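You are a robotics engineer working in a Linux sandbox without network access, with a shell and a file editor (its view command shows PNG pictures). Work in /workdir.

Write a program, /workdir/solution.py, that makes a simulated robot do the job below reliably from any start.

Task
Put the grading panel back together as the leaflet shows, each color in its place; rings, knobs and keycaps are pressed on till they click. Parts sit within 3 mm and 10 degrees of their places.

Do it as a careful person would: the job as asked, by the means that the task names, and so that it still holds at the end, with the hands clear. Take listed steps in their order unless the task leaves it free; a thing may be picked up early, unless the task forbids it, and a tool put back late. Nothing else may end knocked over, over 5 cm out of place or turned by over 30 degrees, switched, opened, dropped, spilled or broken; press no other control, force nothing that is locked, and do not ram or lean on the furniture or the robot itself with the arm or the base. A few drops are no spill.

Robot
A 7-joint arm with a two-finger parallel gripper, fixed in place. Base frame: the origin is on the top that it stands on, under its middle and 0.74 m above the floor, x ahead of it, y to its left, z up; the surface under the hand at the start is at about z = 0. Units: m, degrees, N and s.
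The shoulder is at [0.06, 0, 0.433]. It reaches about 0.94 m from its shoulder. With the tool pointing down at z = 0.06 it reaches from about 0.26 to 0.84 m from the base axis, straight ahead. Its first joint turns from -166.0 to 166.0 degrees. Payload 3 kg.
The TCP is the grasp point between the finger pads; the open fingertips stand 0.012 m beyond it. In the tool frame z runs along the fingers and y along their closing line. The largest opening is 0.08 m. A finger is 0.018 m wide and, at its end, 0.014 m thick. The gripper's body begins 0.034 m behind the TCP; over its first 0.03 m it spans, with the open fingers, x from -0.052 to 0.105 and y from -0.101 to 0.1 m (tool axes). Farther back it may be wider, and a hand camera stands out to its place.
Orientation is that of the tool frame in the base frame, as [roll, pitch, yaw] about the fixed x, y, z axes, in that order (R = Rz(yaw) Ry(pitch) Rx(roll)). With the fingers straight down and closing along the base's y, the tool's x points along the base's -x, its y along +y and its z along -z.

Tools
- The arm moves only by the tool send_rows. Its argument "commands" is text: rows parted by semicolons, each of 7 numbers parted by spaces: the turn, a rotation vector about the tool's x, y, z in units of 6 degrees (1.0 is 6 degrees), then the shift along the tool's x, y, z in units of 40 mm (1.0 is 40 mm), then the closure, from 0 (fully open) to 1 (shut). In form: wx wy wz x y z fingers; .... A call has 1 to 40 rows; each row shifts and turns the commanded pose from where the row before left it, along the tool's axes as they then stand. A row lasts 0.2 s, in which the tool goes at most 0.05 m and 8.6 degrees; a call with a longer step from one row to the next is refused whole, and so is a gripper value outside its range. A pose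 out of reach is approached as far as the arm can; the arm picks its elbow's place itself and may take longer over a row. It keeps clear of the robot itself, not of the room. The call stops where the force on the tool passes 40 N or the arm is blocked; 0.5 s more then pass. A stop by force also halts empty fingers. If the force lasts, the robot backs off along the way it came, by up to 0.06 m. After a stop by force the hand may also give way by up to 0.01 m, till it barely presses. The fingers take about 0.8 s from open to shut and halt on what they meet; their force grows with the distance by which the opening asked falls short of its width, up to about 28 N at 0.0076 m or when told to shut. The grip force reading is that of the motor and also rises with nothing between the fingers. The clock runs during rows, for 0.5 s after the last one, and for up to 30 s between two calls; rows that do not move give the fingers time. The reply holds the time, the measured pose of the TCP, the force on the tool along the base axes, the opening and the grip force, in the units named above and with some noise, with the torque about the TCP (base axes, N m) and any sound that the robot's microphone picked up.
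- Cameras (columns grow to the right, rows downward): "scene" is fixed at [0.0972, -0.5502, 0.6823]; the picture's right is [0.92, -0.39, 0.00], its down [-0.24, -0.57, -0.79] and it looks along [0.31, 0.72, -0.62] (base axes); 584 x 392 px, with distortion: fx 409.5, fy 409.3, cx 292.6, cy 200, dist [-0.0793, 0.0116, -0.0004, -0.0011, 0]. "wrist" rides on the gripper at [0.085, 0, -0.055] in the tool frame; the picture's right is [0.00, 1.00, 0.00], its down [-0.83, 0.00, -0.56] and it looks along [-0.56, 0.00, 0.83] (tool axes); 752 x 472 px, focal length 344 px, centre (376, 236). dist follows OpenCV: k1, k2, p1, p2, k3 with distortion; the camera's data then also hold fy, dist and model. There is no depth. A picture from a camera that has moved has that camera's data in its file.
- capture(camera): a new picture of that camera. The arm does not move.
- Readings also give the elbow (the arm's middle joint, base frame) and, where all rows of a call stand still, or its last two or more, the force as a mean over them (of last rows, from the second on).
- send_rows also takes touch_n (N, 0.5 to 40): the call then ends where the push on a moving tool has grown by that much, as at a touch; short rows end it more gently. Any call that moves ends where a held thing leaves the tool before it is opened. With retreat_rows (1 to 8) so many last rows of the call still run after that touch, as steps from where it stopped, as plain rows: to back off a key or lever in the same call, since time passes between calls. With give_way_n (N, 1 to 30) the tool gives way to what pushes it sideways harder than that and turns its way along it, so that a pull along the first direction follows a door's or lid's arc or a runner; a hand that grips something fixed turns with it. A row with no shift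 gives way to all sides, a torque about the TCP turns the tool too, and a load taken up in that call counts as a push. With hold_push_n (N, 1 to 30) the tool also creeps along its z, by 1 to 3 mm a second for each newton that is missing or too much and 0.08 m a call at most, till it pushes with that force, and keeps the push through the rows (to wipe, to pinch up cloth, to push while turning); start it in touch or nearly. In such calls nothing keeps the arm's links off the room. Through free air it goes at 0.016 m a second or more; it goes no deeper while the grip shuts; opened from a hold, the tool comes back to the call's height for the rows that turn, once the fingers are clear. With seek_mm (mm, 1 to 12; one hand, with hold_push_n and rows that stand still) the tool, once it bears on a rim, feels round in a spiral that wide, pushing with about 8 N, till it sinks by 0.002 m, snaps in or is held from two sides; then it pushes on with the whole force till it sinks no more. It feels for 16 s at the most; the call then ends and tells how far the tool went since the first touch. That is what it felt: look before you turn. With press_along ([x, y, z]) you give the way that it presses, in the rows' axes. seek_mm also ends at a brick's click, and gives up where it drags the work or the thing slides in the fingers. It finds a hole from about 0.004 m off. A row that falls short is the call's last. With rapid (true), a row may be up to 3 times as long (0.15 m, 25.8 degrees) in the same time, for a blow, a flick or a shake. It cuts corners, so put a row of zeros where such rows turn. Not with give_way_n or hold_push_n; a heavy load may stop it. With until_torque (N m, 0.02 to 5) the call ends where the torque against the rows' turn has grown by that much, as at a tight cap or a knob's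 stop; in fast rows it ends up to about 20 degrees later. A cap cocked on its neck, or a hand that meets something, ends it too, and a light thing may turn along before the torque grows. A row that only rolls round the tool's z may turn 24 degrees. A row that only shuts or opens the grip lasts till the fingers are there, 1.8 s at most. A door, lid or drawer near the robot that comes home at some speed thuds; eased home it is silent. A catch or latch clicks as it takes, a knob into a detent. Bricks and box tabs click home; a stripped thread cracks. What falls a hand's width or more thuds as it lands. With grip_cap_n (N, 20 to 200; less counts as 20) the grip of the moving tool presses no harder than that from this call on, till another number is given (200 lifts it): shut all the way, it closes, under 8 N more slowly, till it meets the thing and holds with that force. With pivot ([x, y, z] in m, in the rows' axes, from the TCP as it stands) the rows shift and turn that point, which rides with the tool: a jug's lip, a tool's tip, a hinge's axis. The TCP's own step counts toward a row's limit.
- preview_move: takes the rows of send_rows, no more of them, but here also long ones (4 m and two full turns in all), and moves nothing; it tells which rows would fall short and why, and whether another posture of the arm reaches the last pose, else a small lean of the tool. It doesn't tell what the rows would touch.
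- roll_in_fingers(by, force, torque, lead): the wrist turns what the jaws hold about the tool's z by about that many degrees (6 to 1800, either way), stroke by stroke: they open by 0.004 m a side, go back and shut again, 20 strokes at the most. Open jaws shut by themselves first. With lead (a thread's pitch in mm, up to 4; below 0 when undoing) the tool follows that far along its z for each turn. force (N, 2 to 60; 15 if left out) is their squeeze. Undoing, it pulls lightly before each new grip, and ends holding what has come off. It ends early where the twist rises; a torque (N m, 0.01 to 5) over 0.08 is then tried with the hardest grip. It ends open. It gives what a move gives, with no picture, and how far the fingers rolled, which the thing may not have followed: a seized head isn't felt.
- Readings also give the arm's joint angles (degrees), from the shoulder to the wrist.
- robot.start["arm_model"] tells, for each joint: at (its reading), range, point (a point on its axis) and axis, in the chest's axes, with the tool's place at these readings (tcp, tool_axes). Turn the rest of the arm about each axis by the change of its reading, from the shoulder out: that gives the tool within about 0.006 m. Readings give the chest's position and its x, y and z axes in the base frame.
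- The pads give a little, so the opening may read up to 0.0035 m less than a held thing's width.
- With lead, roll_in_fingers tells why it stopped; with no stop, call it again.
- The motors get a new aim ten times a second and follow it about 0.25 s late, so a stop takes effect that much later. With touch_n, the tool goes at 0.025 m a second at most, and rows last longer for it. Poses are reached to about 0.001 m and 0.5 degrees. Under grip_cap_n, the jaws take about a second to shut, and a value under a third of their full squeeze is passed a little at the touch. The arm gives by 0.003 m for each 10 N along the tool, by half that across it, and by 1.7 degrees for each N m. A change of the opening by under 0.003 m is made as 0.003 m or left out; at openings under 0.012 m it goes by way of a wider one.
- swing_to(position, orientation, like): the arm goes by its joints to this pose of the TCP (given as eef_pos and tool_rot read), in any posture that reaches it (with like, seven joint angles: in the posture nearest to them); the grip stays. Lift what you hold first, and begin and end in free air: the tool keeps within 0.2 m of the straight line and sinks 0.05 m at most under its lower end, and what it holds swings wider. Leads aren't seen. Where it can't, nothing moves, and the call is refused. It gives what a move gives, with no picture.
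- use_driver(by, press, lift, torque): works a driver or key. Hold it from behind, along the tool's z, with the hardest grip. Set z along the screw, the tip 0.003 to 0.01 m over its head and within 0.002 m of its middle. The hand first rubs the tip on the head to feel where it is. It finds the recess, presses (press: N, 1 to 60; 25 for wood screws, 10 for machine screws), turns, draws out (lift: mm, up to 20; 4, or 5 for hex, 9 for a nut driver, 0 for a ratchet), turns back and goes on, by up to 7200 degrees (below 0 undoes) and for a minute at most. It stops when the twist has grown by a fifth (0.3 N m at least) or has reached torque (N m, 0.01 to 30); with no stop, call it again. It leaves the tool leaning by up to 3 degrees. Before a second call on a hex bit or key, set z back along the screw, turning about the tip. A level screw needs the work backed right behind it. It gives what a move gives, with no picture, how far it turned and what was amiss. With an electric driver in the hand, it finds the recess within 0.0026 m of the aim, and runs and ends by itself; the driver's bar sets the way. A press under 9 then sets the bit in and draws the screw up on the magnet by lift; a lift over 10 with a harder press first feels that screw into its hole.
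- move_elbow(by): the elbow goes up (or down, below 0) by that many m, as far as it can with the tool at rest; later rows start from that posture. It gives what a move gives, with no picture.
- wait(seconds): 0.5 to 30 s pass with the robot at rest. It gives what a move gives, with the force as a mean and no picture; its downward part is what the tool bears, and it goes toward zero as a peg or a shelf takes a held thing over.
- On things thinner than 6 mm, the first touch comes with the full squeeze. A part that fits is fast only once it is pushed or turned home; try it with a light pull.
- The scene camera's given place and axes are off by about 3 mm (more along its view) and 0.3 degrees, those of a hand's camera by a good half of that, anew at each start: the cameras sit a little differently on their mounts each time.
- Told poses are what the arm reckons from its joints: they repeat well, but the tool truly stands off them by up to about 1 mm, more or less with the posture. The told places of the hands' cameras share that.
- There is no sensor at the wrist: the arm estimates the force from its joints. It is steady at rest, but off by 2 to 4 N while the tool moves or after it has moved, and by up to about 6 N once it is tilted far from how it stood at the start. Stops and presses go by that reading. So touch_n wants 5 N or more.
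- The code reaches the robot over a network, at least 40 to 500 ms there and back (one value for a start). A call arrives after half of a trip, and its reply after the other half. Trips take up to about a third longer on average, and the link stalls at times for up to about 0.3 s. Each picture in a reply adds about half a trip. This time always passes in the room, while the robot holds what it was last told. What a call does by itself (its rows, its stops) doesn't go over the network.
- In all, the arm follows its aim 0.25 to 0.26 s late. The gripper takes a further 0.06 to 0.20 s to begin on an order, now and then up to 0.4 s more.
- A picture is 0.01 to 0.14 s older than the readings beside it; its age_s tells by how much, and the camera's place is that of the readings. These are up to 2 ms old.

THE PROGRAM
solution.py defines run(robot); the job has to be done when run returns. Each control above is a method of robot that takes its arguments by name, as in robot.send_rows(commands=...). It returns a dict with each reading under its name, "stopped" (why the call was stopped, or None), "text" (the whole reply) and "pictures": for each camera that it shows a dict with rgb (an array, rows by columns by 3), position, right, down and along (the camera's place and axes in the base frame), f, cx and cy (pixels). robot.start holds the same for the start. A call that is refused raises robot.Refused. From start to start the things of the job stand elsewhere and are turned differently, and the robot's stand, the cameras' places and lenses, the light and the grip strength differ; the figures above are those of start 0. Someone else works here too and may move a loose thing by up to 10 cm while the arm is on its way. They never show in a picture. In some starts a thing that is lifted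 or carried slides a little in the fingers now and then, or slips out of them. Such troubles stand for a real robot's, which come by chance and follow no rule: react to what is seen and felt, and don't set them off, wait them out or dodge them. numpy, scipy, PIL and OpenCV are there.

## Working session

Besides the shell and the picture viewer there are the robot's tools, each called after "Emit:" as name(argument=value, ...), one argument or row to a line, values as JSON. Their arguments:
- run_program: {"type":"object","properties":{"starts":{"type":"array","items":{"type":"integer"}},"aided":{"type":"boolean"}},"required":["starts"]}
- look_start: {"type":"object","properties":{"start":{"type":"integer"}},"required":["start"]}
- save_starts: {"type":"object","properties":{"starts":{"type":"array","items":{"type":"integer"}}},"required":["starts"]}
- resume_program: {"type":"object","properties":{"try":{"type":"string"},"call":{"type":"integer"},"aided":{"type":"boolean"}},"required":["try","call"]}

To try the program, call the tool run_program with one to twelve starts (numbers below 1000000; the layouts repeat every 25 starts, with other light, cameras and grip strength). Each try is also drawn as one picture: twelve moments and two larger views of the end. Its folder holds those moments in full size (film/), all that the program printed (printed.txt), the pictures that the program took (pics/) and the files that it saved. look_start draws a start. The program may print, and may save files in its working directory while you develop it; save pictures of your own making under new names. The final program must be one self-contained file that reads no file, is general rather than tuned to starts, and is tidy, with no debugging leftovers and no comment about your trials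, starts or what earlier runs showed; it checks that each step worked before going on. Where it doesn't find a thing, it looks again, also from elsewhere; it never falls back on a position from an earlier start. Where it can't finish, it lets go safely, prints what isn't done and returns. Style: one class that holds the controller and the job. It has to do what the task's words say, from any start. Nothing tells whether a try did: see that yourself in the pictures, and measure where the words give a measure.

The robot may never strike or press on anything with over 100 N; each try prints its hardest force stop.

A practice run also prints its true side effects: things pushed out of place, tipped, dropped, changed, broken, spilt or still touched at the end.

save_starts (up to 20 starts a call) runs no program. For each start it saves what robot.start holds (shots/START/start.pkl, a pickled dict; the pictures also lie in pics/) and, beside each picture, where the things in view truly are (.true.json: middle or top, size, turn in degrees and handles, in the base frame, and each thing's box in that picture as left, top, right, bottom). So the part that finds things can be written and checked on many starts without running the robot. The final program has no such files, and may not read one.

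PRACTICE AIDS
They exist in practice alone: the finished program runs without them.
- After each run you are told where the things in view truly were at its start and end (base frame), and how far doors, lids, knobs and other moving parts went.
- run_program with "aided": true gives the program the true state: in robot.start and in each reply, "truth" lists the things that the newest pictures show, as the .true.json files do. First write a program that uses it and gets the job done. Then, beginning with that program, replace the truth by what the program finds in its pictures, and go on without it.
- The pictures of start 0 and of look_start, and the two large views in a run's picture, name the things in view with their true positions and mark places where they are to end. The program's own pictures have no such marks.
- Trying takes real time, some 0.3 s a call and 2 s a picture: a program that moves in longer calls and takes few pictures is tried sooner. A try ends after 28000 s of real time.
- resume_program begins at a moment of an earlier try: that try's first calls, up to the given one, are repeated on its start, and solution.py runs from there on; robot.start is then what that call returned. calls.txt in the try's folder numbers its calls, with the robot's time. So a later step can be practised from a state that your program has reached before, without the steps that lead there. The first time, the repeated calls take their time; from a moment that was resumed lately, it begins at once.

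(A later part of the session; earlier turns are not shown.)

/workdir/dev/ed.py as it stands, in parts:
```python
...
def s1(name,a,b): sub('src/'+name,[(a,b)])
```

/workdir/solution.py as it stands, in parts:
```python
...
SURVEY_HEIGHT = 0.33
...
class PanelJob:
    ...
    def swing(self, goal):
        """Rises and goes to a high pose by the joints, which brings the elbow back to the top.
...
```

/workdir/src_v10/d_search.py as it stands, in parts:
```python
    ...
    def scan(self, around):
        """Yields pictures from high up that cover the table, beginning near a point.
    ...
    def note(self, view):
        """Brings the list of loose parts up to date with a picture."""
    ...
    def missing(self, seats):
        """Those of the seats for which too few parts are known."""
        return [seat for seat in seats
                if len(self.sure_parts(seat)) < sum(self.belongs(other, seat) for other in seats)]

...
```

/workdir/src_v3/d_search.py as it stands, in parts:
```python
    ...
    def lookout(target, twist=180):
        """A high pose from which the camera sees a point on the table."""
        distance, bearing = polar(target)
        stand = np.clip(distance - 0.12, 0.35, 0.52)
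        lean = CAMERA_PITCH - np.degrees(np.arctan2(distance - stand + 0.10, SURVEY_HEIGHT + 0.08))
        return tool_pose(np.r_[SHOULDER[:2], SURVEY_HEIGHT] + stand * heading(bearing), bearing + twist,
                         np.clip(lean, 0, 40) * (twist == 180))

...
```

```bash
cd /workdir; cat src/e_plan.py; cat dev/ed.py dev/ends.py
```

```text
    # ---------------------------------------------------------------- planning grips

    @staticmethod
    def grip_pose(part, yaw, lean):
        """The pose at which the pads lie on a part's axis, the fingertips just over its foot."""
        kind = KINDS[part.kind]
        if part.kind == "keycap" and not is_stray(part):
            yaw += wrap(yaw_of(part) - yaw, 90)
        pad = 0.009 * (np.cos(np.radians(lean)) + abs(np.sin(np.radians(lean))))
        return backed(tool_pose(part.centre + (kind.tips + pad - kind.height / 2) * UP, yaw, lean), 0.003)

    def standing_parts(self):
        """The loose parts that the hand has to keep clear of."""
        return [part for part in self.parts if part.sure or part.trust > 0.6]

    def obstacles(self, target):
        """Upright cylinders round what stands near a target, as rows of x, y, radius and top."""
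        rows = [[*self.on_panel(self.panel, seat.uv)[:2], *POSTS[seat.kind]]
                for seat in self.seats if seat.kind in POSTS and not seat.done]
        for part in self.standing_parts() + [self.seated_part(seat) for seat in self.seats if seat.done]:
            kind = KINDS[part.kind]
            radius = kind.width * (0.62 if part.kind == "keycap" else 0.5)
            rows.append([*part.centre[:2], radius, part.centre[2] + kind.height / 2])
        rows = np.reshape(rows, (-1, 4))
        distance = np.linalg.norm(rows[:, :2] - target.centre[:2], axis=1)
        return rows[(distance > 0.008) & (distance < 0.2)]

    def clearance(self, target, pose, gap):
        """The least room round the hand, open for a part, on its way in to a pose."""
        opening = KINDS[target.kind].width + 2 * gap
        fingers = np.vstack([finger_points(opening, side, 0.006) for side in (-1, 1)])
        hand = np.vstack([box_points(box, 0.008) for box in HAND])
        points = np.vstack([fingers, hand]) @ pose.axes.T + pose.position
        way = np.vstack([points[::3] + step for step in (0.015 * UP, -0.03 * pose.axes[:, 2])] + [points])
        rooms = [off_plate(way), np.hypot(*(way[way[:, 2] > PLATE[0][2]] - SHOULDER).T[:2]).min() - TRUNK]
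        low = points[points[:, 2] < max(0.065, pose.position[2])]
        for x, y, radius, top in self.obstacles(target):
            rooms.append(np.maximum(np.hypot(low[:, 0] - x, low[:, 1] - y) - radius, low[:, 2] - top).min())
        over_panel = np.maximum((abs(self.panel_uv(points)) - PANEL_HALF).max(1), points[:, 2] - PANEL_TOP)
        rooms.append(over_panel.min() + 0.008 * np.all(abs(self.panel_uv(target.centre)) < PANEL_HALF))
        rooms.append(min(over_panel[len(fingers):].min(), points[len(fingers):, 2].min() - TRAY_FLOOR))
        return min(rooms)

    def hidden(self, target, pose):
        """Whether the robot's plate would hide a target from the camera with the tool at a pose."""
        return off_plate(np.linspace(pose.position + pose.axes @ self.mount_place, target.centre, 30)) < 0.008

    def grips(self, target, gap, leans=LEANS, least_room=0.002):
        """The poses at which the hand has room to hold a part, the easiest first."""
        poses = []
        for lean in leans:
            for yaw in range(0, 360, 90 if target.kind == "keycap" and not is_stray(target) else 15):
                pose = self.grip_pose(target, yaw, lean)
                if 80 < pose.twist < 375 and wrist_line(pose)[0] < 0.708 and cramp(pose) < 4:
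                    askew = max(0.0, np.ptp(self.body(target) @ pose.axes[:, 1]) - KINDS[target.kind].width)
                    pose.target, pose.gap = target, gap + askew / 2
                    room = self.clearance(target, pose, pose.gap)
                    pose.cost = (abs(lean) / 10 + 0.5 * (lean < 0) + abs(pose.twist - 180) / 180 + askew / 0.002
                                 + max(0.0, 0.01 - room) / 0.004 + cramp(pose) + overhang(pose) / 0.015
                                 + self.hidden(target, pose) + 3 * self.hidden(target, backed(pose, HOVER)))
                    if room > least_room:
                        poses.append(pose)
        return sorted(poses, key=lambda pose: pose.cost)

    def reachable(self, pose):
        """Whether the arm gets to a grip by way of its hovering pose, with a little to spare."""
        if not hasattr(pose, "reachable"):
            pose.reachable = self.in_reach(self.route(backed(pose, HOVER)) + [
                shifted(pose, 0.015 * UP), pose, shifted(pose, -0.003 * UP)])
        return pose.reachable

    def pair(self, picks, places):
        """The easiest pick for which there is a place; that place's lean is noted in it."""
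        costs = [{lean: pick.cost + self.turning_cost(pick, lean) for lean in {place.lean for place in places}}
                 for pick in picks]
        pairs = [(cost[place.lean] + place.cost, pick, place) for pick, cost in zip(picks, costs) for place in places]
        for cost, pick, place in sorted(pairs, key=lambda pair: pair[0]):
            if cost < np.inf and self.reachable(pick) and self.reachable(place):
                pick.last_lean = place.lean
                return pick
        return None

    @staticmethod
    def turning_cost(pick, lean):
        """What speaks against setting a part down with another lean than it is picked with.

        A stray part is tipped in this way. It settles on the nearest face, and that should be its foot.
        """
        if not is_stray(pick.target):
            return 0.0 if lean == pick.lean else np.inf
        axis = turn(pick.axes[:, 1], lean - pick.lean) @ pick.target.axes[:, 2]
        tilt = np.degrees(np.arccos(np.clip(axis[2], -1, 1)))
        drop = abs(wrap(tilt, 90))
        return 15 * round(tilt / 90) + np.interp(drop, (0, 28, 36, 45), (0, 2, 10, 20)) + abs(lean - pick.lean) / 60

    def roughness(self, part, yaw):
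        """How strong a line, such as a tray's rim, runs where the fingers come down beside a part."""
        kind = KINDS[part.kind]
        grounds = [sighting.ground for sighting in part.sightings if self.same(sighting, part)]
        if kind.tips > TRAY_RIM or not grounds:
            return 0.0
        along, out = np.meshgrid((-0.009, 0.0, 0.009), kind.width / 2 + np.arange(0.001, 0.022, 0.001))
        points = np.vstack([along[..., None] * heading(yaw) + out[..., None] * heading(yaw + side)
                            for side in (-90, 90)]) + np.r_[part.centre[:2], TRAY_RIM]
        return np.mean([sample(ground.lines, project(ground, points)).max() for ground in grounds])

    def failures(self, part):
        """The grips that were tried in vain where a part lies."""
        return [grip for grip in self.failed_grips if np.linalg.norm(grip.target.centre - part.centre) < 0.012]

    def pick_grips(self, part):
        """The poses for taking a loose part; those on rough ground or like one that has failed count as hard."""
        picks = (self.grips(part, PICK_GAP) or self.grips(part, RELEASE_GAP)
                 or self.grips(part, TIGHT_GAP, least_room=0.0))
        for pick in picks:
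            pick.cost += np.interp(self.roughness(part, pick.yaw), (0.03, 0.07, 0.25), (0, 2, 3))
            pick.cost += 4 * sum(np.cos(np.radians(pick.yaw - grip.yaw)) ** 2 for grip in self.failures(part))
        return picks

    def seat_grips(self, seat):
        """The poses for holding a part on its seat; steep leans only if nothing else reaches it."""
        places = self.grips(self.seated_part(seat), RELEASE_GAP)
        gentle = [place for place in places if abs(place.lean) <= 28]
        return gentle if any(map(self.reachable, gentle)) else places

    def spot_grips(self, part, leans):
        """The poses for standing a part where an earlier one stood, best in easy reach and off the rims."""
        targets = [Record(kind=part.kind, colour=part.colour, axes=turn(UP, polar(spot.centre)[1]), by_rim=spot.by_rim,
                          centre=spot.centre + (KINDS[part.kind].height - KINDS[spot.kind].height) / 2 * UP)
                   for spot in self.free_spots if (spot.kind == "ball") == (part.kind == "ball")]
        targets = [target for target in targets if self.is_free(target)]
        easy = [target for target in targets if 0.25 < polar(target.centre)[0] < 0.72] or targets
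        plain = [target for target in easy if not target.by_rim] or easy
        nearest = sorted(plain, key=lambda target: np.linalg.norm(target.centre - part.centre))[:4]
        return sorted((pose for target in nearest for pose in self.grips(target, PICK_GAP, leans)),
                      key=lambda pose: pose.cost)

    def plate_room(self, panel):
        """How far, seen from above, the parts will stay off the robot's plate once they are seated."""
        points = np.vstack([self.body(self.seated_part(seat, panel)) for seat in self.seats])[:, :2]
        return np.maximum(PLATE[0][:2] - points, points - PLATE[1][:2]).max(1).min()

    def push_poses(self):
        """The poses beside the panel from which both fingers push it away from the plate, the best first.

        They are found as grips on a keycap that floats beside the edge, higher than a tray's rim.
        """
        poses = []
        for side, half in zip(self.panel[3] + np.arange(0, 360, 90), np.tile(PANEL_HALF, 2)):
            way = heading(side)
            gain = (self.plate_room(self.panel + np.r_[0.03 * way, 0]) - self.plate_room(self.panel)) / 0.03
            for along in (0.0, -0.03, 0.03, -0.06, 0.06) if gain > 0.3 else ():
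                centre = self.panel[:3] - (half + PUSH_GAP + 0.009) * way + along * heading(side + 90) + 0.0185 * UP
                target = Record(kind="keycap", centre=centre, axes=turn(UP, side))
                for pose in self.grips(target, RELEASE_GAP) if self.is_free(target) else ():
                    pose.way, pose.gain, pose.cost = way, gain, pose.cost + abs(along) / 0.03 - 5 * gain
                    if abs(pose.axes[:, 1] @ way) < 0.5:
                        poses.append(pose)
        return sorted(poses, key=lambda pose: pose.cost)

    def is_free(self, target):
        return self.on_table(target.centre) and not any(
            self.overlap(target, part, 0.01) for part in self.standing_parts())

def sub(path, pairs):
    path='/workdir/'+path
    s=open(path).read()
    for a,b in pairs:
        assert s.count(a)==1,(path,a,s.count(a))
        s=s.replace(a,b)
    open(path,'w').write(s)
def cut(path,a,b,new=''):
    path='/workdir/'+path
    s=open(path).read(); i=s.index(a); j=s.index(b,i); open(path,'w').write(s[:i]+new+s[j:])
def s1(name,a,b): sub('src/'+name,[(a,b)])
import cv2,glob,sys,os,numpy as np
A=[]
for d in sorted(glob.glob('/workdir/runs/%s_*'%sys.argv[1])):
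    im=cv2.imread(d+'/film.png')[600:,640:].copy()
    m=(im[...,0]>230)&(im[...,2]>230)&(im[...,1]<40); ys,xs=np.nonzero(m)
    cx,cy=(int(np.clip(np.median(xs),160,480)),int(np.clip((ys.min()+ys.max())/2,120,280))) if len(xs) else (320,200)
    im=cv2.resize(im[cy-120:cy+120,cx-160:cx+160],(480,360),interpolation=cv2.INTER_CUBIC)
    cv2.putText(im,d.split('start')[-1],(3,350),0,.7,(0,0,255),2); A.append(im)
A+=[0*A[0]]*(-len(A)%4)
cv2.imwrite('/workdir/dev/a.jpg',np.vstack([np.hstack(A[i:i+4]) for i in range(0,len(A),4)]))
```

```bash
cd /workdir/dev; python3 - <<'EOF'
from ed import s1
s1('d_search.py', '''        """Looks over the table till a part for each of these seats is known."""
        views = self.scan(around)
        while self.missing(seats) and (view := next(views, None)):
            self.note(view)
''', '''        """Looks over the table till a part for each of these seats is known.

        From high up the hand comes back over the panel by the joints, as a long way in rows would twist the arm.
        """
        views = self.scan(around)
        while self.missing(seats) and (view := next(views, None)):
            self.note(view)
        if self.aim.position[2] > SURVEY_HEIGHT - 0.03:
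            self.swing(lookout(self.panel))
''')
EOF
cd /workdir; python3 dev/build.py; awk 'length>120' solution.py; python3 -c "import ast;ast.parse(open('solution.py').read())"; rm -rf src_v11; cp -r src src_v11; cp solution.py dev/solution_v11.py; diff dev/solution_v10.py solution.py
```

```text
1607 lines
1074c1074,1077
<         """Looks over the table till a part for each of these seats is known."""
---
>         """Looks over the table till a part for each of these seats is known.
> 
>         From high up the hand comes back over the panel by the joints, as a long way in rows would twist the arm.
>         """
1077a1081,1082
>         if self.aim.position[2] > SURVEY_HEIGHT - 0.03:
>             self.swing(lookout(self.panel))
```

Emit:
run_program(
  starts=[1002,1001,1003,1005,1007,1009,1011,1013,1015,1017,1019,1021],
)

```text
start 1002: the program ran to its end; ended at 594 s after 417 calls; force stops 0; side effects: none; picture: runs/067_start1002/film.png
truly, at the start (base frame, m): grading panel middle [0.227, 0.36, 0.019], turned -160.0 degrees; black trackball middle [0.306, 0.576, 0.022], turned 91.0 degrees; grey trackball middle [0.391, 0.577, 0.022], turned 91.0 degrees; white trackball middle [0.221, 0.575, 0.022], turned 91.0 degrees; trackball ring middle [0.081, 0.599, 0.007], turned -3.0 degrees; trackball ring middle [0.305, 0.676, 0.011], turned 91.0 degrees; trackball ring middle [0.39, 0.677, 0.011], turned 91.0 degrees; red knob middle [0.283, 0.123, 0.014], turned 91.0 degrees; green knob middle [0.286, -0.017, 0.014], turned 91.0 degrees; blue knob middle [0.335, 0.054, 0.014], turned 91.0 degrees; white knob middle [0.185, 0.051, 0.014], turned 91.0 degrees; white knob middle [0.235, 0.052, 0.014], turned 91.0 degrees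; white knob middle [0.383, 0.124, 0.014], turned 91.0 degrees; yellow keycap middle [0.186, -0.019, 0.012], turned -98.0 degrees; yellow keycap middle [0.333, 0.124, 0.012], turned -89.0 degrees; teal keycap middle [0.233, 0.122, 0.012], turned -80.0 degrees
truly, at the end (base frame, m): grading panel middle [0.226, 0.36, 0.019], turned -160.0 degrees; black trackball middle [0.298, 0.435, 0.029], turned 91.0 degrees; grey trackball middle [0.211, 0.403, 0.029], turned 106.0 degrees; white trackball middle [0.124, 0.373, 0.029], turned 91.0 degrees; trackball ring middle [0.124, 0.373, 0.033], turned -18.0 degrees; trackball ring middle [0.211, 0.404, 0.033], turned 136.0 degrees; trackball ring middle [0.298, 0.434, 0.033], turned 106.0 degrees; red knob middle [0.358, 0.335, 0.038], turned 106.0 degrees; green knob middle [0.314, 0.319, 0.038], turned 136.0 degrees; blue knob middle [0.271, 0.304, 0.038], turned 136.0 degrees; white knob middle [0.228, 0.289, 0.038], turned 77.0 degrees; white knob middle [0.184, 0.273, 0.038], turned 136.0 degrees; white knob middle [0.141, 0.258, 0.038], turned 152.0 degrees; yellow keycap middle [0.342, 0.379, 0.037], turned -161.0 degrees; yellow keycap middle [0.311, 0.368, 0.037], turned -71.0 degrees; teal keycap middle [0.28, 0.357, 0.037], turned -70.0 degrees

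start 1001: the program ran to its end; ended at 744 s after 414 calls; force stops 0; side effects: none; picture: runs/067_start1001/film.png
truly, at the start (base frame, m): grading panel middle [0.284, 0.163, 0.019], turned -90.0 degrees; black trackball middle [0.295, 0.39, 0.022], turned 90.0 degrees; grey trackball middle [0.38, 0.39, 0.022], turned 90.0 degrees; white trackball middle [0.21, 0.39, 0.022], turned 90.0 degrees; trackball ring middle [0.295, 0.49, 0.011], turned 90.0 degrees; trackball ring middle [0.38, 0.49, 0.011], turned 90.0 degrees; red knob middle [0.285, -0.08, 0.014], turned 91.0 degrees; green knob middle [0.288, -0.22, 0.014], turned 91.0 degrees; blue knob middle [0.337, -0.149, 0.014], turned 91.0 degrees; white knob middle [0.187, -0.152, 0.014], turned 91.0 degrees; white knob middle [0.237, -0.151, 0.014], turned 91.0 degrees; white knob middle [0.385, -0.078, 0.014], turned 91.0 degrees; yellow keycap middle [0.188, -0.222, 0.012], turned -98.0 degrees; yellow keycap middle [0.335, -0.079, 0.012], turned -89.0 degrees; teal keycap middle [0.235, -0.081, 0.012], turned -80.0 degrees; teal keycap middle [0.387, -0.148, 0.012], turned -98.0 degrees
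truly, at the end (base frame, m): grading panel middle [0.284, 0.162, 0.019], turned -90.0 degrees; black trackball middle [0.238, 0.254, 0.029], turned 90.0 degrees; grey trackball middle [0.238, 0.162, 0.029], turned 92.0 degrees; white trackball middle [0.239, 0.07, 0.029], turned 24.0 degrees; trackball ring middle [0.239, 0.07, 0.033], turned 179.0 degrees; trackball ring middle [0.238, 0.162, 0.033], turned 90.0 degrees; trackball ring middle [0.238, 0.254, 0.033], turned 105.0 degrees; red knob middle [0.352, 0.278, 0.038], turned 151.0 degrees; green knob middle [0.352, 0.232, 0.038], turned -179.0 degrees; blue knob middle [0.352, 0.186, 0.038], turned 150.0 degrees; white knob middle [0.352, 0.14, 0.038], turned -133.0 degrees; white knob middle [0.353, 0.094, 0.038], turned -178.0 degrees; white knob middle [0.353, 0.048, 0.038], turned 122.0 degrees; yellow keycap middle [0.305, 0.278, 0.037], turned 0.0 degrees; yellow keycap middle [0.305, 0.245, 0.037], turned 90.0 degrees; teal keycap middle [0.305, 0.212, 0.037], turned 0.0 degrees

start 1003: the program ran to its end; ended at 597 s after 399 calls; force stops 0; side effects: none; picture: runs/067_start1003/film.png
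truly, at the start (base frame, m): grading panel middle [0.42, -0.051, 0.019], turned 47.0 degrees; black trackball middle [0.555, 0.138, 0.022], turned 45.0 degrees; grey trackball middle [0.615, 0.078, 0.022], turned 45.0 degrees; white trackball middle [0.495, 0.198, 0.022], turned 45.0 degrees; trackball ring middle [0.601, 0.293, 0.011], turned -124.0 degrees; trackball ring middle [0.626, 0.209, 0.011], turned 45.0 degrees; trackball ring middle [0.686, 0.148, 0.011], turned 45.0 degrees; red knob middle [0.24, -0.182, 0.014], turned 47.0 degrees; green knob middle [0.145, -0.285, 0.014], turned 47.0 degrees; blue knob middle [0.229, -0.267, 0.014], turned 47.0 degrees; white knob middle [0.155, -0.2, 0.014], turned 47.0 degrees; white knob middle [0.313, -0.25, 0.014], turned 47.0 degrees; yellow keycap middle [0.276, -0.216, 0.012], turned -133.0 degrees; teal keycap middle [0.203, -0.148, 0.012], turned -124.0 degrees; teal keycap middle [0.266, -0.301, 0.012], turned -142.0 degrees; orange keycap middle [0.108, -0.251, 0.012], turned -133.0 degrees
truly, at the end (base frame, m): grading panel middle [0.418, -0.05, 0.019], turned 47.0 degrees; black trackball middle [0.388, -0.149, 0.029], turned 0.0 degrees; grey trackball middle [0.451, -0.082, 0.029], turned 15.0 degrees; white trackball middle [0.515, -0.015, 0.029], turned 16.0 degrees; trackball ring middle [0.451, -0.082, 0.033], turned 160.0 degrees; trackball ring middle [0.388, -0.149, 0.033], turned 30.0 degrees; trackball ring middle [0.514, -0.015, 0.033], turned 30.0 degrees; red knob middle [0.289, -0.088, 0.038], turned 78.0 degrees; green knob middle [0.321, -0.054, 0.038], turned 122.0 degrees; blue knob middle [0.352, -0.021, 0.038], turned 109.0 degrees; white knob middle [0.447, 0.08,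 0.038], turned 137.0 degrees; white knob middle [0.415, 0.047, 0.038], turned 92.0 degrees; white knob middle [0.384, 0.013, 0.038], turned 93.0 degrees; yellow keycap middle [0.346, -0.096, 0.037], turned -43.0 degrees; yellow keycap middle [0.323, -0.12, 0.037], turned -42.0 degrees; teal keycap middle [0.391, -0.048, 0.037], turned 137.0 degrees

start 1005: the program ran to its end; ended at 607 s after 417 calls; force stops 0; side effects: none; picture: runs/067_start1005/film.png
truly, at the start (base frame, m): grading panel middle [0.243, 0.397, 0.019], turned -92.0 degrees; black trackball middle [0.285, 0.638, 0.022], turned 89.0 degrees; grey trackball middle [0.37, 0.636, 0.022], turned 89.0 degrees; white trackball middle [0.201, 0.639, 0.022], turned 89.0 degrees; trackball ring middle [0.201, 0.762, 0.011], turned 74.0 degrees; trackball ring middle [0.287, 0.738, 0.011], turned 89.0 degrees; trackball ring middle [0.372, 0.736, 0.011], turned 89.0 degrees; red knob middle [0.295, 0.175, 0.014], turned 90.0 degrees; green knob middle [0.295, 0.035, 0.014], turned 90.0 degrees; blue knob middle [0.345, 0.105, 0.014], turned 90.0 degrees; white knob middle [0.195, 0.105, 0.014], turned 90.0 degrees; white knob middle [0.245, 0.105, 0.014], turned 90.0 degrees; white knob middle [0.395, 0.175, 0.014], turned 90.0 degrees; yellow keycap middle [0.195, 0.035, 0.012], turned -99.0 degrees; yellow keycap middle [0.345, 0.175, 0.012], turned -90.0 degrees; teal keycap middle [0.245, 0.175, 0.012], turned -81.0 degrees
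truly, at the end (base frame, m): grading panel middle [0.241, 0.397, 0.019], turned -92.0 degrees; black trackball middle [0.198, 0.49, 0.029], turned 92.0 degrees; grey trackball middle [0.195, 0.398, 0.029], turned 101.0 degrees; white trackball middle [0.193, 0.306, 0.029], turned 108.0 degrees; trackball ring middle [0.195, 0.398, 0.033], turned -77.0 degrees; trackball ring middle [0.193, 0.306, 0.033], turned 179.0 degrees; trackball ring middle [0.198, 0.49, 0.033], turned -60.0 degrees; red knob middle [0.312, 0.51, 0.038], turned 120.0 degrees; green knob middle [0.311, 0.464, 0.038], turned 135.0 degrees; blue knob middle [0.31, 0.418, 0.038], turned 134.0 degrees; white knob middle [0.308, 0.372, 0.038], turned 150.0 degrees; white knob middle [0.307, 0.326, 0.038], turned 120.0 degrees; white knob middle [0.306, 0.28, 0.038], turned 106.0 degrees; yellow keycap middle [0.265, 0.512, 0.037], turned -92.0 degrees; yellow keycap middle [0.264, 0.479, 0.037], turned -1.0 degrees; teal keycap middle [0.263, 0.446, 0.037], turned -1.0 degrees
teal keycap: the part is no longer where it was seen

start 1007: the program ran to its end; ended at 625 s after 405 calls; force stops 0; side effects: none; picture: runs/067_start1007/film.png
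truly, at the start (base frame, m): grading panel middle [0.509, 0.072, 0.019], turned -42.0 degrees; black trackball middle [0.688, 0.277, 0.022], turned 50.0 degrees; grey trackball middle [0.753, 0.222, 0.022], turned 50.0 degrees; white trackball middle [0.624, 0.332, 0.022], turned 50.0 degrees; trackball ring middle [0.654, 0.5, 0.007], turned 101.0 degrees; trackball ring middle [0.753, 0.353, 0.011], turned 50.0 degrees; trackball ring middle [0.818, 0.298, 0.011], turned 50.0 degrees; red knob middle [0.373, -0.045, 0.014], turned 48.0 degrees; green knob middle [0.28, -0.149, 0.014], turned 48.0 degrees; blue knob middle [0.364, -0.13, 0.014], turned 48.0 degrees; white knob middle [0.252, -0.031, 0.014], turned 48.0 degrees; white knob middle [0.29, -0.064, 0.014], turned 48.0 degrees; white knob middle [0.448, -0.112, 0.014], turned 48.0 degrees; yellow keycap middle [0.206, -0.083, 0.012], turned -141.0 degrees; yellow keycap middle [0.411, -0.078, 0.012], turned -132.0 degrees; teal keycap middle [0.336, -0.012, 0.012], turned -123.0 degrees
truly, at the end (base frame, m): grading panel middle [0.508, 0.072, 0.019], turned -41.0 degrees; black trackball middle [0.408, 0.098, 0.029], turned 37.0 degrees; grey trackball middle [0.477, 0.038, 0.029], turned 30.0 degrees; white trackball middle [0.546, -0.024, 0.029], turned 19.0 degrees; trackball ring middle [0.408, 0.098, 0.033], turned -31.0 degrees; trackball ring middle [0.477, 0.037, 0.033], turned -104.0 degrees; trackball ring middle [0.546, -0.024, 0.033], turned -134.0 degrees; red knob middle [0.467, 0.199, 0.038], turned 95.0 degrees; green knob middle [0.501, 0.168, 0.038], turned 79.0 degrees; blue knob middle [0.535, 0.138, 0.038], turned 79.0 degrees; white knob middle [0.639, 0.047, 0.038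], turned 64.0 degrees; white knob middle [0.604, 0.077, 0.038], turned 64.0 degrees; white knob middle [0.57, 0.107, 0.038], turned 64.0 degrees; yellow keycap middle [0.46, 0.142, 0.037], turned 49.0 degrees; yellow keycap middle [0.435, 0.164, 0.037], turned -131.0 degrees; teal keycap middle [0.509, 0.098, 0.037], turned -131.0 degrees

start 1009: the program ran to its end; ended at 603 s after 420 calls; force stops 0; side effects: none; picture: runs/067_start1009/film.png
truly, at the start (base frame, m): grading panel middle [0.22, 0.344, 0.019], turned 153.0 degrees; black trackball middle [0.295, 0.59, 0.022], turned 90.0 degrees; grey trackball middle [0.38, 0.59, 0.022], turned 90.0 degrees; white trackball middle [0.21, 0.59, 0.022], turned 90.0 degrees; trackball ring middle [0.295, 0.69, 0.011], turned 90.0 degrees; trackball ring middle [0.38, 0.69, 0.011], turned 90.0 degrees; red knob middle [0.287, 0.116, 0.014], turned 89.0 degrees; green knob middle [0.284, -0.024, 0.014], turned 89.0 degrees; blue knob middle [0.336, 0.045, 0.014], turned 89.0 degrees; white knob middle [0.186, 0.048, 0.014], turned 89.0 degrees; white knob middle [0.236, 0.047, 0.014], turned 89.0 degrees; white knob middle [0.387, 0.114, 0.014], turned 89.0 degrees; yellow keycap middle [0.184, -0.022, 0.012], turned -100.0 degrees; yellow keycap middle [0.337, 0.115, 0.012], turned -91.0 degrees; teal keycap middle [0.237, 0.117, 0.012], turned -82.0 degrees; teal keycap middle [0.386, 0.044, 0.012], turned -100.0 degrees
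truly, at the end (base frame, m): grading panel middle [0.219, 0.344, 0.019], turned 153.0 degrees; black trackball middle [0.321, 0.343, 0.029], turned 75.0 degrees; grey trackball middle [0.24, 0.384, 0.029], turned 89.0 degrees; white trackball middle [0.158, 0.426, 0.029], turned 89.0 degrees; trackball ring middle [0.24, 0.384, 0.033], turned 146.0 degrees; trackball ring middle [0.322, 0.343, 0.033], turned 90.0 degrees; trackball ring middle [0.158, 0.426, 0.033], turned 135.0 degrees; red knob middle [0.29, 0.231, 0.038], turned 74.0 degrees; green knob middle [0.249, 0.252, 0.038], turned 104.0 degrees; blue knob middle [0.208, 0.272, 0.038], turned 149.0 degrees; white knob middle [0.085, 0.335, 0.038], turned 119.0 degrees; white knob middle [0.126, 0.314, 0.038], turned 179.0 degrees; white knob middle [0.167, 0.293, 0.038], turned 179.0 degrees; yellow keycap middle [0.312, 0.272, 0.037], turned 153.0 degrees; yellow keycap middle [0.283, 0.287, 0.037], turned -117.0 degrees; teal keycap middle [0.253, 0.302, 0.037], turned 63.0 degrees

start 1011: the program ran to its end; ended at 613 s after 416 calls; force stops 0; side effects: none; picture: runs/067_start1011/film.png
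truly, at the start (base frame, m): grading panel middle [0.265, 0.354, 0.019], turned 178.0 degrees; black trackball middle [0.26, 0.579, 0.022], turned 84.0 degrees; grey trackball middle [0.345, 0.57, 0.022], turned 84.0 degrees; white trackball middle [0.175, 0.587, 0.022], turned 84.0 degrees; trackball ring middle [0.101, 0.716, 0.007], turned -129.0 degrees; trackball ring middle [0.27, 0.678, 0.011], turned 84.0 degrees; trackball ring middle [0.354, 0.67, 0.011], turned 84.0 degrees; red knob middle [0.286, 0.115, 0.014], turned 90.0 degrees; green knob middle [0.288, -0.025, 0.014], turned 90.0 degrees; blue knob middle [0.337, 0.046, 0.014], turned 90.0 degrees; white knob middle [0.187, 0.045, 0.014], turned 90.0 degrees; white knob middle [0.237, 0.045, 0.014], turned 90.0 degrees; white knob middle [0.386, 0.116, 0.014], turned 90.0 degrees; yellow keycap middle [0.188, -0.025, 0.012], turned -99.0 degrees; yellow keycap middle [0.336, 0.116, 0.012], turned -90.0 degrees; teal keycap middle [0.236, 0.115, 0.012], turned -81.0 degrees
truly, at the end (base frame, m): grading panel middle [0.264, 0.351, 0.019], turned 178.0 degrees; black trackball middle [0.358, 0.394, 0.029], turned 69.0 degrees; grey trackball middle [0.266, 0.398, 0.029], turned 86.0 degrees; white trackball middle [0.174, 0.401, 0.029], turned 85.0 degrees; trackball ring middle [0.266, 0.397, 0.033], turned 127.0 degrees; trackball ring middle [0.174, 0.401, 0.033], turned 148.0 degrees; trackball ring middle [0.358, 0.393, 0.033], turned 103.0 degrees; red knob middle [0.376, 0.279, 0.038], turned 106.0 degrees; green knob middle [0.33, 0.28, 0.038], turned 135.0 degrees; blue knob middle [0.284, 0.282, 0.038], turned 121.0 degrees; white knob middle [0.238, 0.284, 0.038], turned 49.0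 degrees; white knob middle [0.192, 0.286, 0.038], turned 120.0 degrees; white knob middle [0.146, 0.288, 0.038], turned -75.0 degrees; yellow keycap middle [0.379, 0.325, 0.037], turned 178.0 degrees; yellow keycap middle [0.346, 0.327, 0.037], turned -93.0 degrees; teal keycap middle [0.313, 0.328, 0.037], turned 87.0 degrees

start 1013: the program ran to its end; ended at 551 s after 387 calls; force stops 0; side effects: none; picture: runs/067_start1013/film.png
truly, at the start (base frame, m): grading panel middle [0.378, -0.321, 0.019], turned 76.0 degrees; black trackball middle [0.593, -0.298, 0.022], turned -3.0 degrees; grey trackball middle [0.589, -0.383, 0.022], turned -3.0 degrees; white trackball middle [0.597, -0.213, 0.022], turned -3.0 degrees; trackball ring middle [0.719, -0.015, 0.007], turned 75.0 degrees; trackball ring middle [0.693, -0.303, 0.011], turned -3.0 degrees; trackball ring middle [0.689, -0.388, 0.011], turned -3.0 degrees; red knob middle [0.175, -0.295, 0.014], turned 0.0 degrees; green knob middle [0.035, -0.295, 0.014], turned 0.0 degrees; blue knob middle [0.105, -0.345, 0.014], turned 0.0 degrees; white knob middle [0.105, -0.195, 0.014], turned 0.0 degrees; white knob middle [0.105, -0.245, 0.014], turned 0.0 degrees; white knob middle [0.175, -0.395, 0.014], turned 0.0 degrees; yellow keycap middle [0.035, -0.195, 0.012], turned 171.0 degrees; yellow keycap middle [0.175, -0.345, 0.012], turned 180.0 degrees; teal keycap middle [0.175, -0.245, 0.012], turned -171.0 degrees
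truly, at the end (base frame, m): grading panel middle [0.378, -0.32, 0.019], turned 76.0 degrees; black trackball middle [0.401, -0.421, 0.029], turned -18.0 degrees; grey trackball middle [0.423, -0.331, 0.029], turned -22.0 degrees; white trackball middle [0.445, -0.242, 0.029], turned -15.0 degrees; trackball ring middle [0.445, -0.242, 0.033], turned 45.0 degrees; trackball ring middle [0.423, -0.331, 0.033], turned -2.0 degrees; trackball ring middle [0.401, -0.421, 0.033], turned -18.0 degrees; red knob middle [0.285, -0.416, 0.038], turned 15.0 degrees; green knob middle [0.296, -0.371, 0.038], turned 30.0 degrees; blue knob middle [0.307, -0.327, 0.038], turned 15.0 degrees; white knob middle [0.318, -0.282, 0.038], turned -15.0 degrees; white knob middle [0.329, -0.237, 0.038], turned 15.0 degrees; white knob middle [0.34, -0.193, 0.038], turned 45.0 degrees; yellow keycap middle [0.331, -0.428, 0.037], turned 167.0 degrees; yellow keycap middle [0.339, -0.396, 0.037], turned 166.0 degrees; teal keycap middle [0.346, -0.364, 0.037], turned 166.0 degrees

start 1015: the program ran to its end; ended at 624 s after 425 calls; force stops 0; side effects: none; picture: runs/067_start1015/film.png
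truly, at the start (base frame, m): grading panel middle [0.262, 0.348, 0.019], turned 160.0 degrees; black trackball middle [0.263, 0.563, 0.022], turned 90.0 degrees; grey trackball middle [0.348, 0.563, 0.022], turned 90.0 degrees; white trackball middle [0.178, 0.562, 0.022], turned 90.0 degrees; trackball ring middle [0.177, 0.662, 0.011], turned 90.0 degrees; trackball ring middle [0.262, 0.663, 0.011], turned 90.0 degrees; trackball ring middle [0.347, 0.663, 0.011], turned 90.0 degrees; red knob middle [0.295, 0.125, 0.014], turned 90.0 degrees; green knob middle [0.295, -0.015, 0.014], turned 90.0 degrees; blue knob middle [0.345, 0.055, 0.014], turned 90.0 degrees; white knob middle [0.195, 0.055, 0.014], turned 90.0 degrees; white knob middle [0.245, 0.055, 0.014], turned 90.0 degrees; white knob middle [0.395, 0.125, 0.014], turned 90.0 degrees; yellow keycap middle [0.345, 0.125, 0.012], turned -90.0 degrees; teal keycap middle [0.245, 0.125, 0.012], turned -81.0 degrees; teal keycap middle [0.395, 0.055, 0.012], turned -99.0 degrees
truly, at the end (base frame, m): grading panel middle [0.261, 0.346, 0.019], turned 160.0 degrees; black trackball middle [0.363, 0.357, 0.029], turned 56.0 degrees; grey trackball middle [0.276, 0.39, 0.029], turned 90.0 degrees; white trackball middle [0.19, 0.421, 0.029], turned 91.0 degrees; trackball ring middle [0.19, 0.421, 0.033], turned 120.0 degrees; trackball ring middle [0.276, 0.389, 0.033], turned 75.0 degrees; trackball ring middle [0.363, 0.358, 0.033], turned 75.0 degrees; red knob middle [0.345, 0.243, 0.038], turned 91.0 degrees; green knob middle [0.302, 0.258, 0.038], turned 120.0 degrees; blue knob middle [0.259, 0.274, 0.038], turned 135.0 degrees; white knob middle [0.129, 0.321, 0.038], turned 150.0 degrees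; white knob middle [0.216, 0.29, 0.038], turned 90.0 degrees; white knob middle [0.173, 0.306, 0.038], turned 179.0 degrees; yellow keycap middle [0.362, 0.287, 0.037], turned 160.0 degrees; yellow keycap middle [0.331, 0.298, 0.037], turned -109.0 degrees; teal keycap middle [0.3, 0.309, 0.037], turned 70.0 degrees

start 1017: the program ran to its end; ended at 740 s after 443 calls; force stops 0; side effects: none; picture: runs/067_start1017/film.png
truly, at the start (base frame, m): grading panel middle [0.254, 0.41, 0.019], turned 24.0 degrees; black trackball middle [0.302, 0.636, 0.022], turned 88.0 degrees; grey trackball middle [0.387, 0.633, 0.022], turned 88.0 degrees; white trackball middle [0.217, 0.639, 0.022], turned 88.0 degrees; trackball ring middle [0.081, 0.693, 0.007], turned 0.0 degrees; trackball ring middle [0.306, 0.736, 0.011], turned 88.0 degrees; trackball ring middle [0.391, 0.733, 0.011], turned 88.0 degrees; red knob middle [0.278, 0.186, 0.014], turned 91.0 degrees; green knob middle [0.28, 0.046, 0.014], turned 91.0 degrees; blue knob middle [0.329, 0.117, 0.014], turned 91.0 degrees; white knob middle [0.179, 0.115, 0.014], turned 91.0 degrees; white knob middle [0.229, 0.116, 0.014], turned 91.0 degrees; white knob middle [0.378, 0.188, 0.014], turned 91.0 degrees; yellow keycap middle [0.18, 0.045, 0.012], turned -98.0 degrees; yellow keycap middle [0.328, 0.187, 0.012], turned -89.0 degrees; teal keycap middle [0.228, 0.186, 0.012], turned -80.0 degrees
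truly, at the end (base frame, m): grading panel middle [0.254, 0.411, 0.019], turned 24.0 degrees; black trackball middle [0.187, 0.331, 0.029], turned 86.0 degrees; grey trackball middle [0.272, 0.368, 0.029], turned 87.0 degrees; white trackball middle [0.357, 0.405, 0.029], turned 73.0 degrees; trackball ring middle [0.188, 0.331, 0.033], turned 0.0 degrees; trackball ring middle [0.272, 0.368, 0.033], turned -33.0 degrees; trackball ring middle [0.356, 0.406, 0.033], turned -71.0 degrees; red knob middle [0.121, 0.427, 0.038], turned 121.0 degrees; green knob middle [0.163, 0.445, 0.038], turned 152.0 degrees; blue knob middle [0.205, 0.464, 0.038], turned 136.0 degrees; white knob middle [0.289, 0.501, 0.038], turned 151.0 degrees; white knob middle [0.247, 0.482, 0.038], turned 136.0 degrees; white knob middle [0.331, 0.519, 0.038], turned 60.0 degrees; yellow keycap middle [0.17, 0.397, 0.037], turned -156.0 degrees; yellow keycap middle [0.139, 0.383, 0.037], turned -66.0 degrees; teal keycap middle [0.23, 0.423, 0.037], turned 114.0 degrees
white knob: the hand met something on its way to the part

start 1019: the program ran to its end; ended at 776 s after 455 calls; force stops 0; side effects: none; picture: runs/067_start1019/film.png
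truly, at the start (base frame, m): grading panel middle [0.24, 0.315, 0.019], turned 7.0 degrees; black trackball middle [0.292, 0.558, 0.022], turned 78.0 degrees; grey trackball middle [0.375, 0.54, 0.022], turned 78.0 degrees; white trackball middle [0.209, 0.575, 0.022], turned 78.0 degrees; trackball ring middle [0.216, 0.711, 0.011], turned 122.0 degrees; trackball ring middle [0.313, 0.656, 0.011], turned 78.0 degrees; trackball ring middle [0.396, 0.638, 0.011], turned 78.0 degrees; red knob middle [0.293, 0.122, 0.014], turned 87.0 degrees; green knob middle [0.287, -0.017, 0.014], turned 87.0 degrees; blue knob middle [0.34, 0.05, 0.014], turned 87.0 degrees; white knob middle [0.19, 0.057, 0.014], turned 87.0 degrees; white knob middle [0.24, 0.055, 0.014], turned 87.0 degrees; white knob middle [0.393, 0.118, 0.014], turned 87.0 degrees; yellow keycap middle [0.187, -0.013, 0.012], turned -102.0 degrees; yellow keycap middle [0.343, 0.12, 0.012], turned -93.0 degrees; teal keycap middle [0.243, 0.125, 0.012], turned -84.0 degrees
truly, at the end (base frame, m): grading panel middle [0.239, 0.315, 0.019], turned 7.0 degrees; black trackball middle [0.153, 0.257, 0.029], turned 109.0 degrees; grey trackball middle [0.244, 0.269, 0.029], turned 87.0 degrees; white trackball middle [0.336, 0.28, 0.029], turned 48.0 degrees; trackball ring middle [0.336, 0.28, 0.033], turned 108.0 degrees; trackball ring middle [0.154, 0.257, 0.033], turned 122.0 degrees; trackball ring middle [0.245, 0.269, 0.033], turned 94.0 degrees; red knob middle [0.116, 0.368, 0.038], turned 133.0 degrees; green knob middle [0.162, 0.373, 0.038], turned 148.0 degrees; blue knob middle [0.208, 0.379, 0.038], turned 117.0 degrees; white knob middle [0.345, 0.396, 0.038], turned 58.0 degrees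; white knob middle [0.299, 0.391, 0.038], turned 132.0 degrees; white knob middle [0.253, 0.385, 0.038], turned 117.0 degrees; yellow keycap middle [0.155, 0.325, 0.037], turned 7.0 degrees; yellow keycap middle [0.122, 0.321, 0.037], turned 7.0 degrees; teal keycap middle [0.22, 0.333, 0.037], turned -82.0 degrees

start 1021: the program ran to its end; ended at 596 s after 382 calls; force stops 0; side effects: none; picture: runs/067_start1021/film.png
truly, at the start (base frame, m): grading panel middle [0.311, 0.406, 0.019], turned -10.0 degrees; black trackball middle [0.286, 0.648, 0.022], turned 78.0 degrees; grey trackball middle [0.369, 0.63, 0.022], turned 78.0 degrees; white trackball middle [0.203, 0.666, 0.022], turned 78.0 degrees; trackball ring middle [0.224, 0.764, 0.011], turned 78.0 degrees; trackball ring middle [0.307, 0.746, 0.011], turned 78.0 degrees; trackball ring middle [0.39, 0.727, 0.011], turned 78.0 degrees; red knob middle [0.295, 0.225, 0.014], turned 90.0 degrees; green knob middle [0.295, 0.085, 0.014], turned 90.0 degrees; blue knob middle [0.345, 0.155, 0.014], turned 90.0 degrees; white knob middle [0.195, 0.155, 0.014], turned 90.0 degrees; white knob middle [0.245, 0.155, 0.014], turned 90.0 degrees; white knob middle [0.395, 0.225, 0.014], turned 90.0 degrees; yellow keycap middle [0.195, 0.085, 0.012], turned -99.0 degrees; yellow keycap middle [0.345, 0.225, 0.012], turned -90.0 degrees; teal keycap middle [0.245, 0.225, 0.012], turned -81.0 degrees
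truly, at the end (base frame, m): grading panel middle [0.311, 0.405, 0.019], turned -10.0 degrees; black trackball middle [0.212, 0.376, 0.029], turned 77.0 degrees; grey trackball middle [0.303, 0.361, 0.029], turned 79.0 degrees; white trackball middle [0.393, 0.344, 0.029], turned 47.0 degrees; trackball ring middle [0.212, 0.376, 0.033], turned -42.0 degrees; trackball ring middle [0.303, 0.36, 0.033], turned -57.0 degrees; trackball ring middle [0.393, 0.344, 0.033], turned -101.0 degrees; red knob middle [0.209, 0.492, 0.038], turned 120.0 degrees; green knob middle [0.255, 0.484, 0.038], turned 120.0 degrees; blue knob middle [0.3, 0.476, 0.038], turned 91.0 degrees; white knob middle [0.436, 0.452, 0.038], turned 91.0 degrees; white knob middle [0.391, 0.46, 0.038], turned 90.0 degrees; white knob middle [0.345, 0.468, 0.038], turned 91.0 degrees; yellow keycap middle [0.233, 0.441, 0.037], turned 80.0 degrees; yellow keycap middle [0.201, 0.446, 0.037], turned -100.0 degrees; teal keycap middle [0.298, 0.429, 0.037], turned 80.0 degrees
```

```bash
cd /workdir; python3 dev/ends.py 067; for d in runs/067_*; do echo $d; cat $d/printed.txt; done
```

```text
runs/067_start1001
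runs/067_start1002
runs/067_start1003
runs/067_start1005
teal keycap: the part is no longer where it was seen
runs/067_start1007
runs/067_start1009
runs/067_start1011
runs/067_start1013
runs/067_start1015
runs/067_start1017
white knob: the hand met something on its way to the part
runs/067_start1019
runs/067_start1021
```

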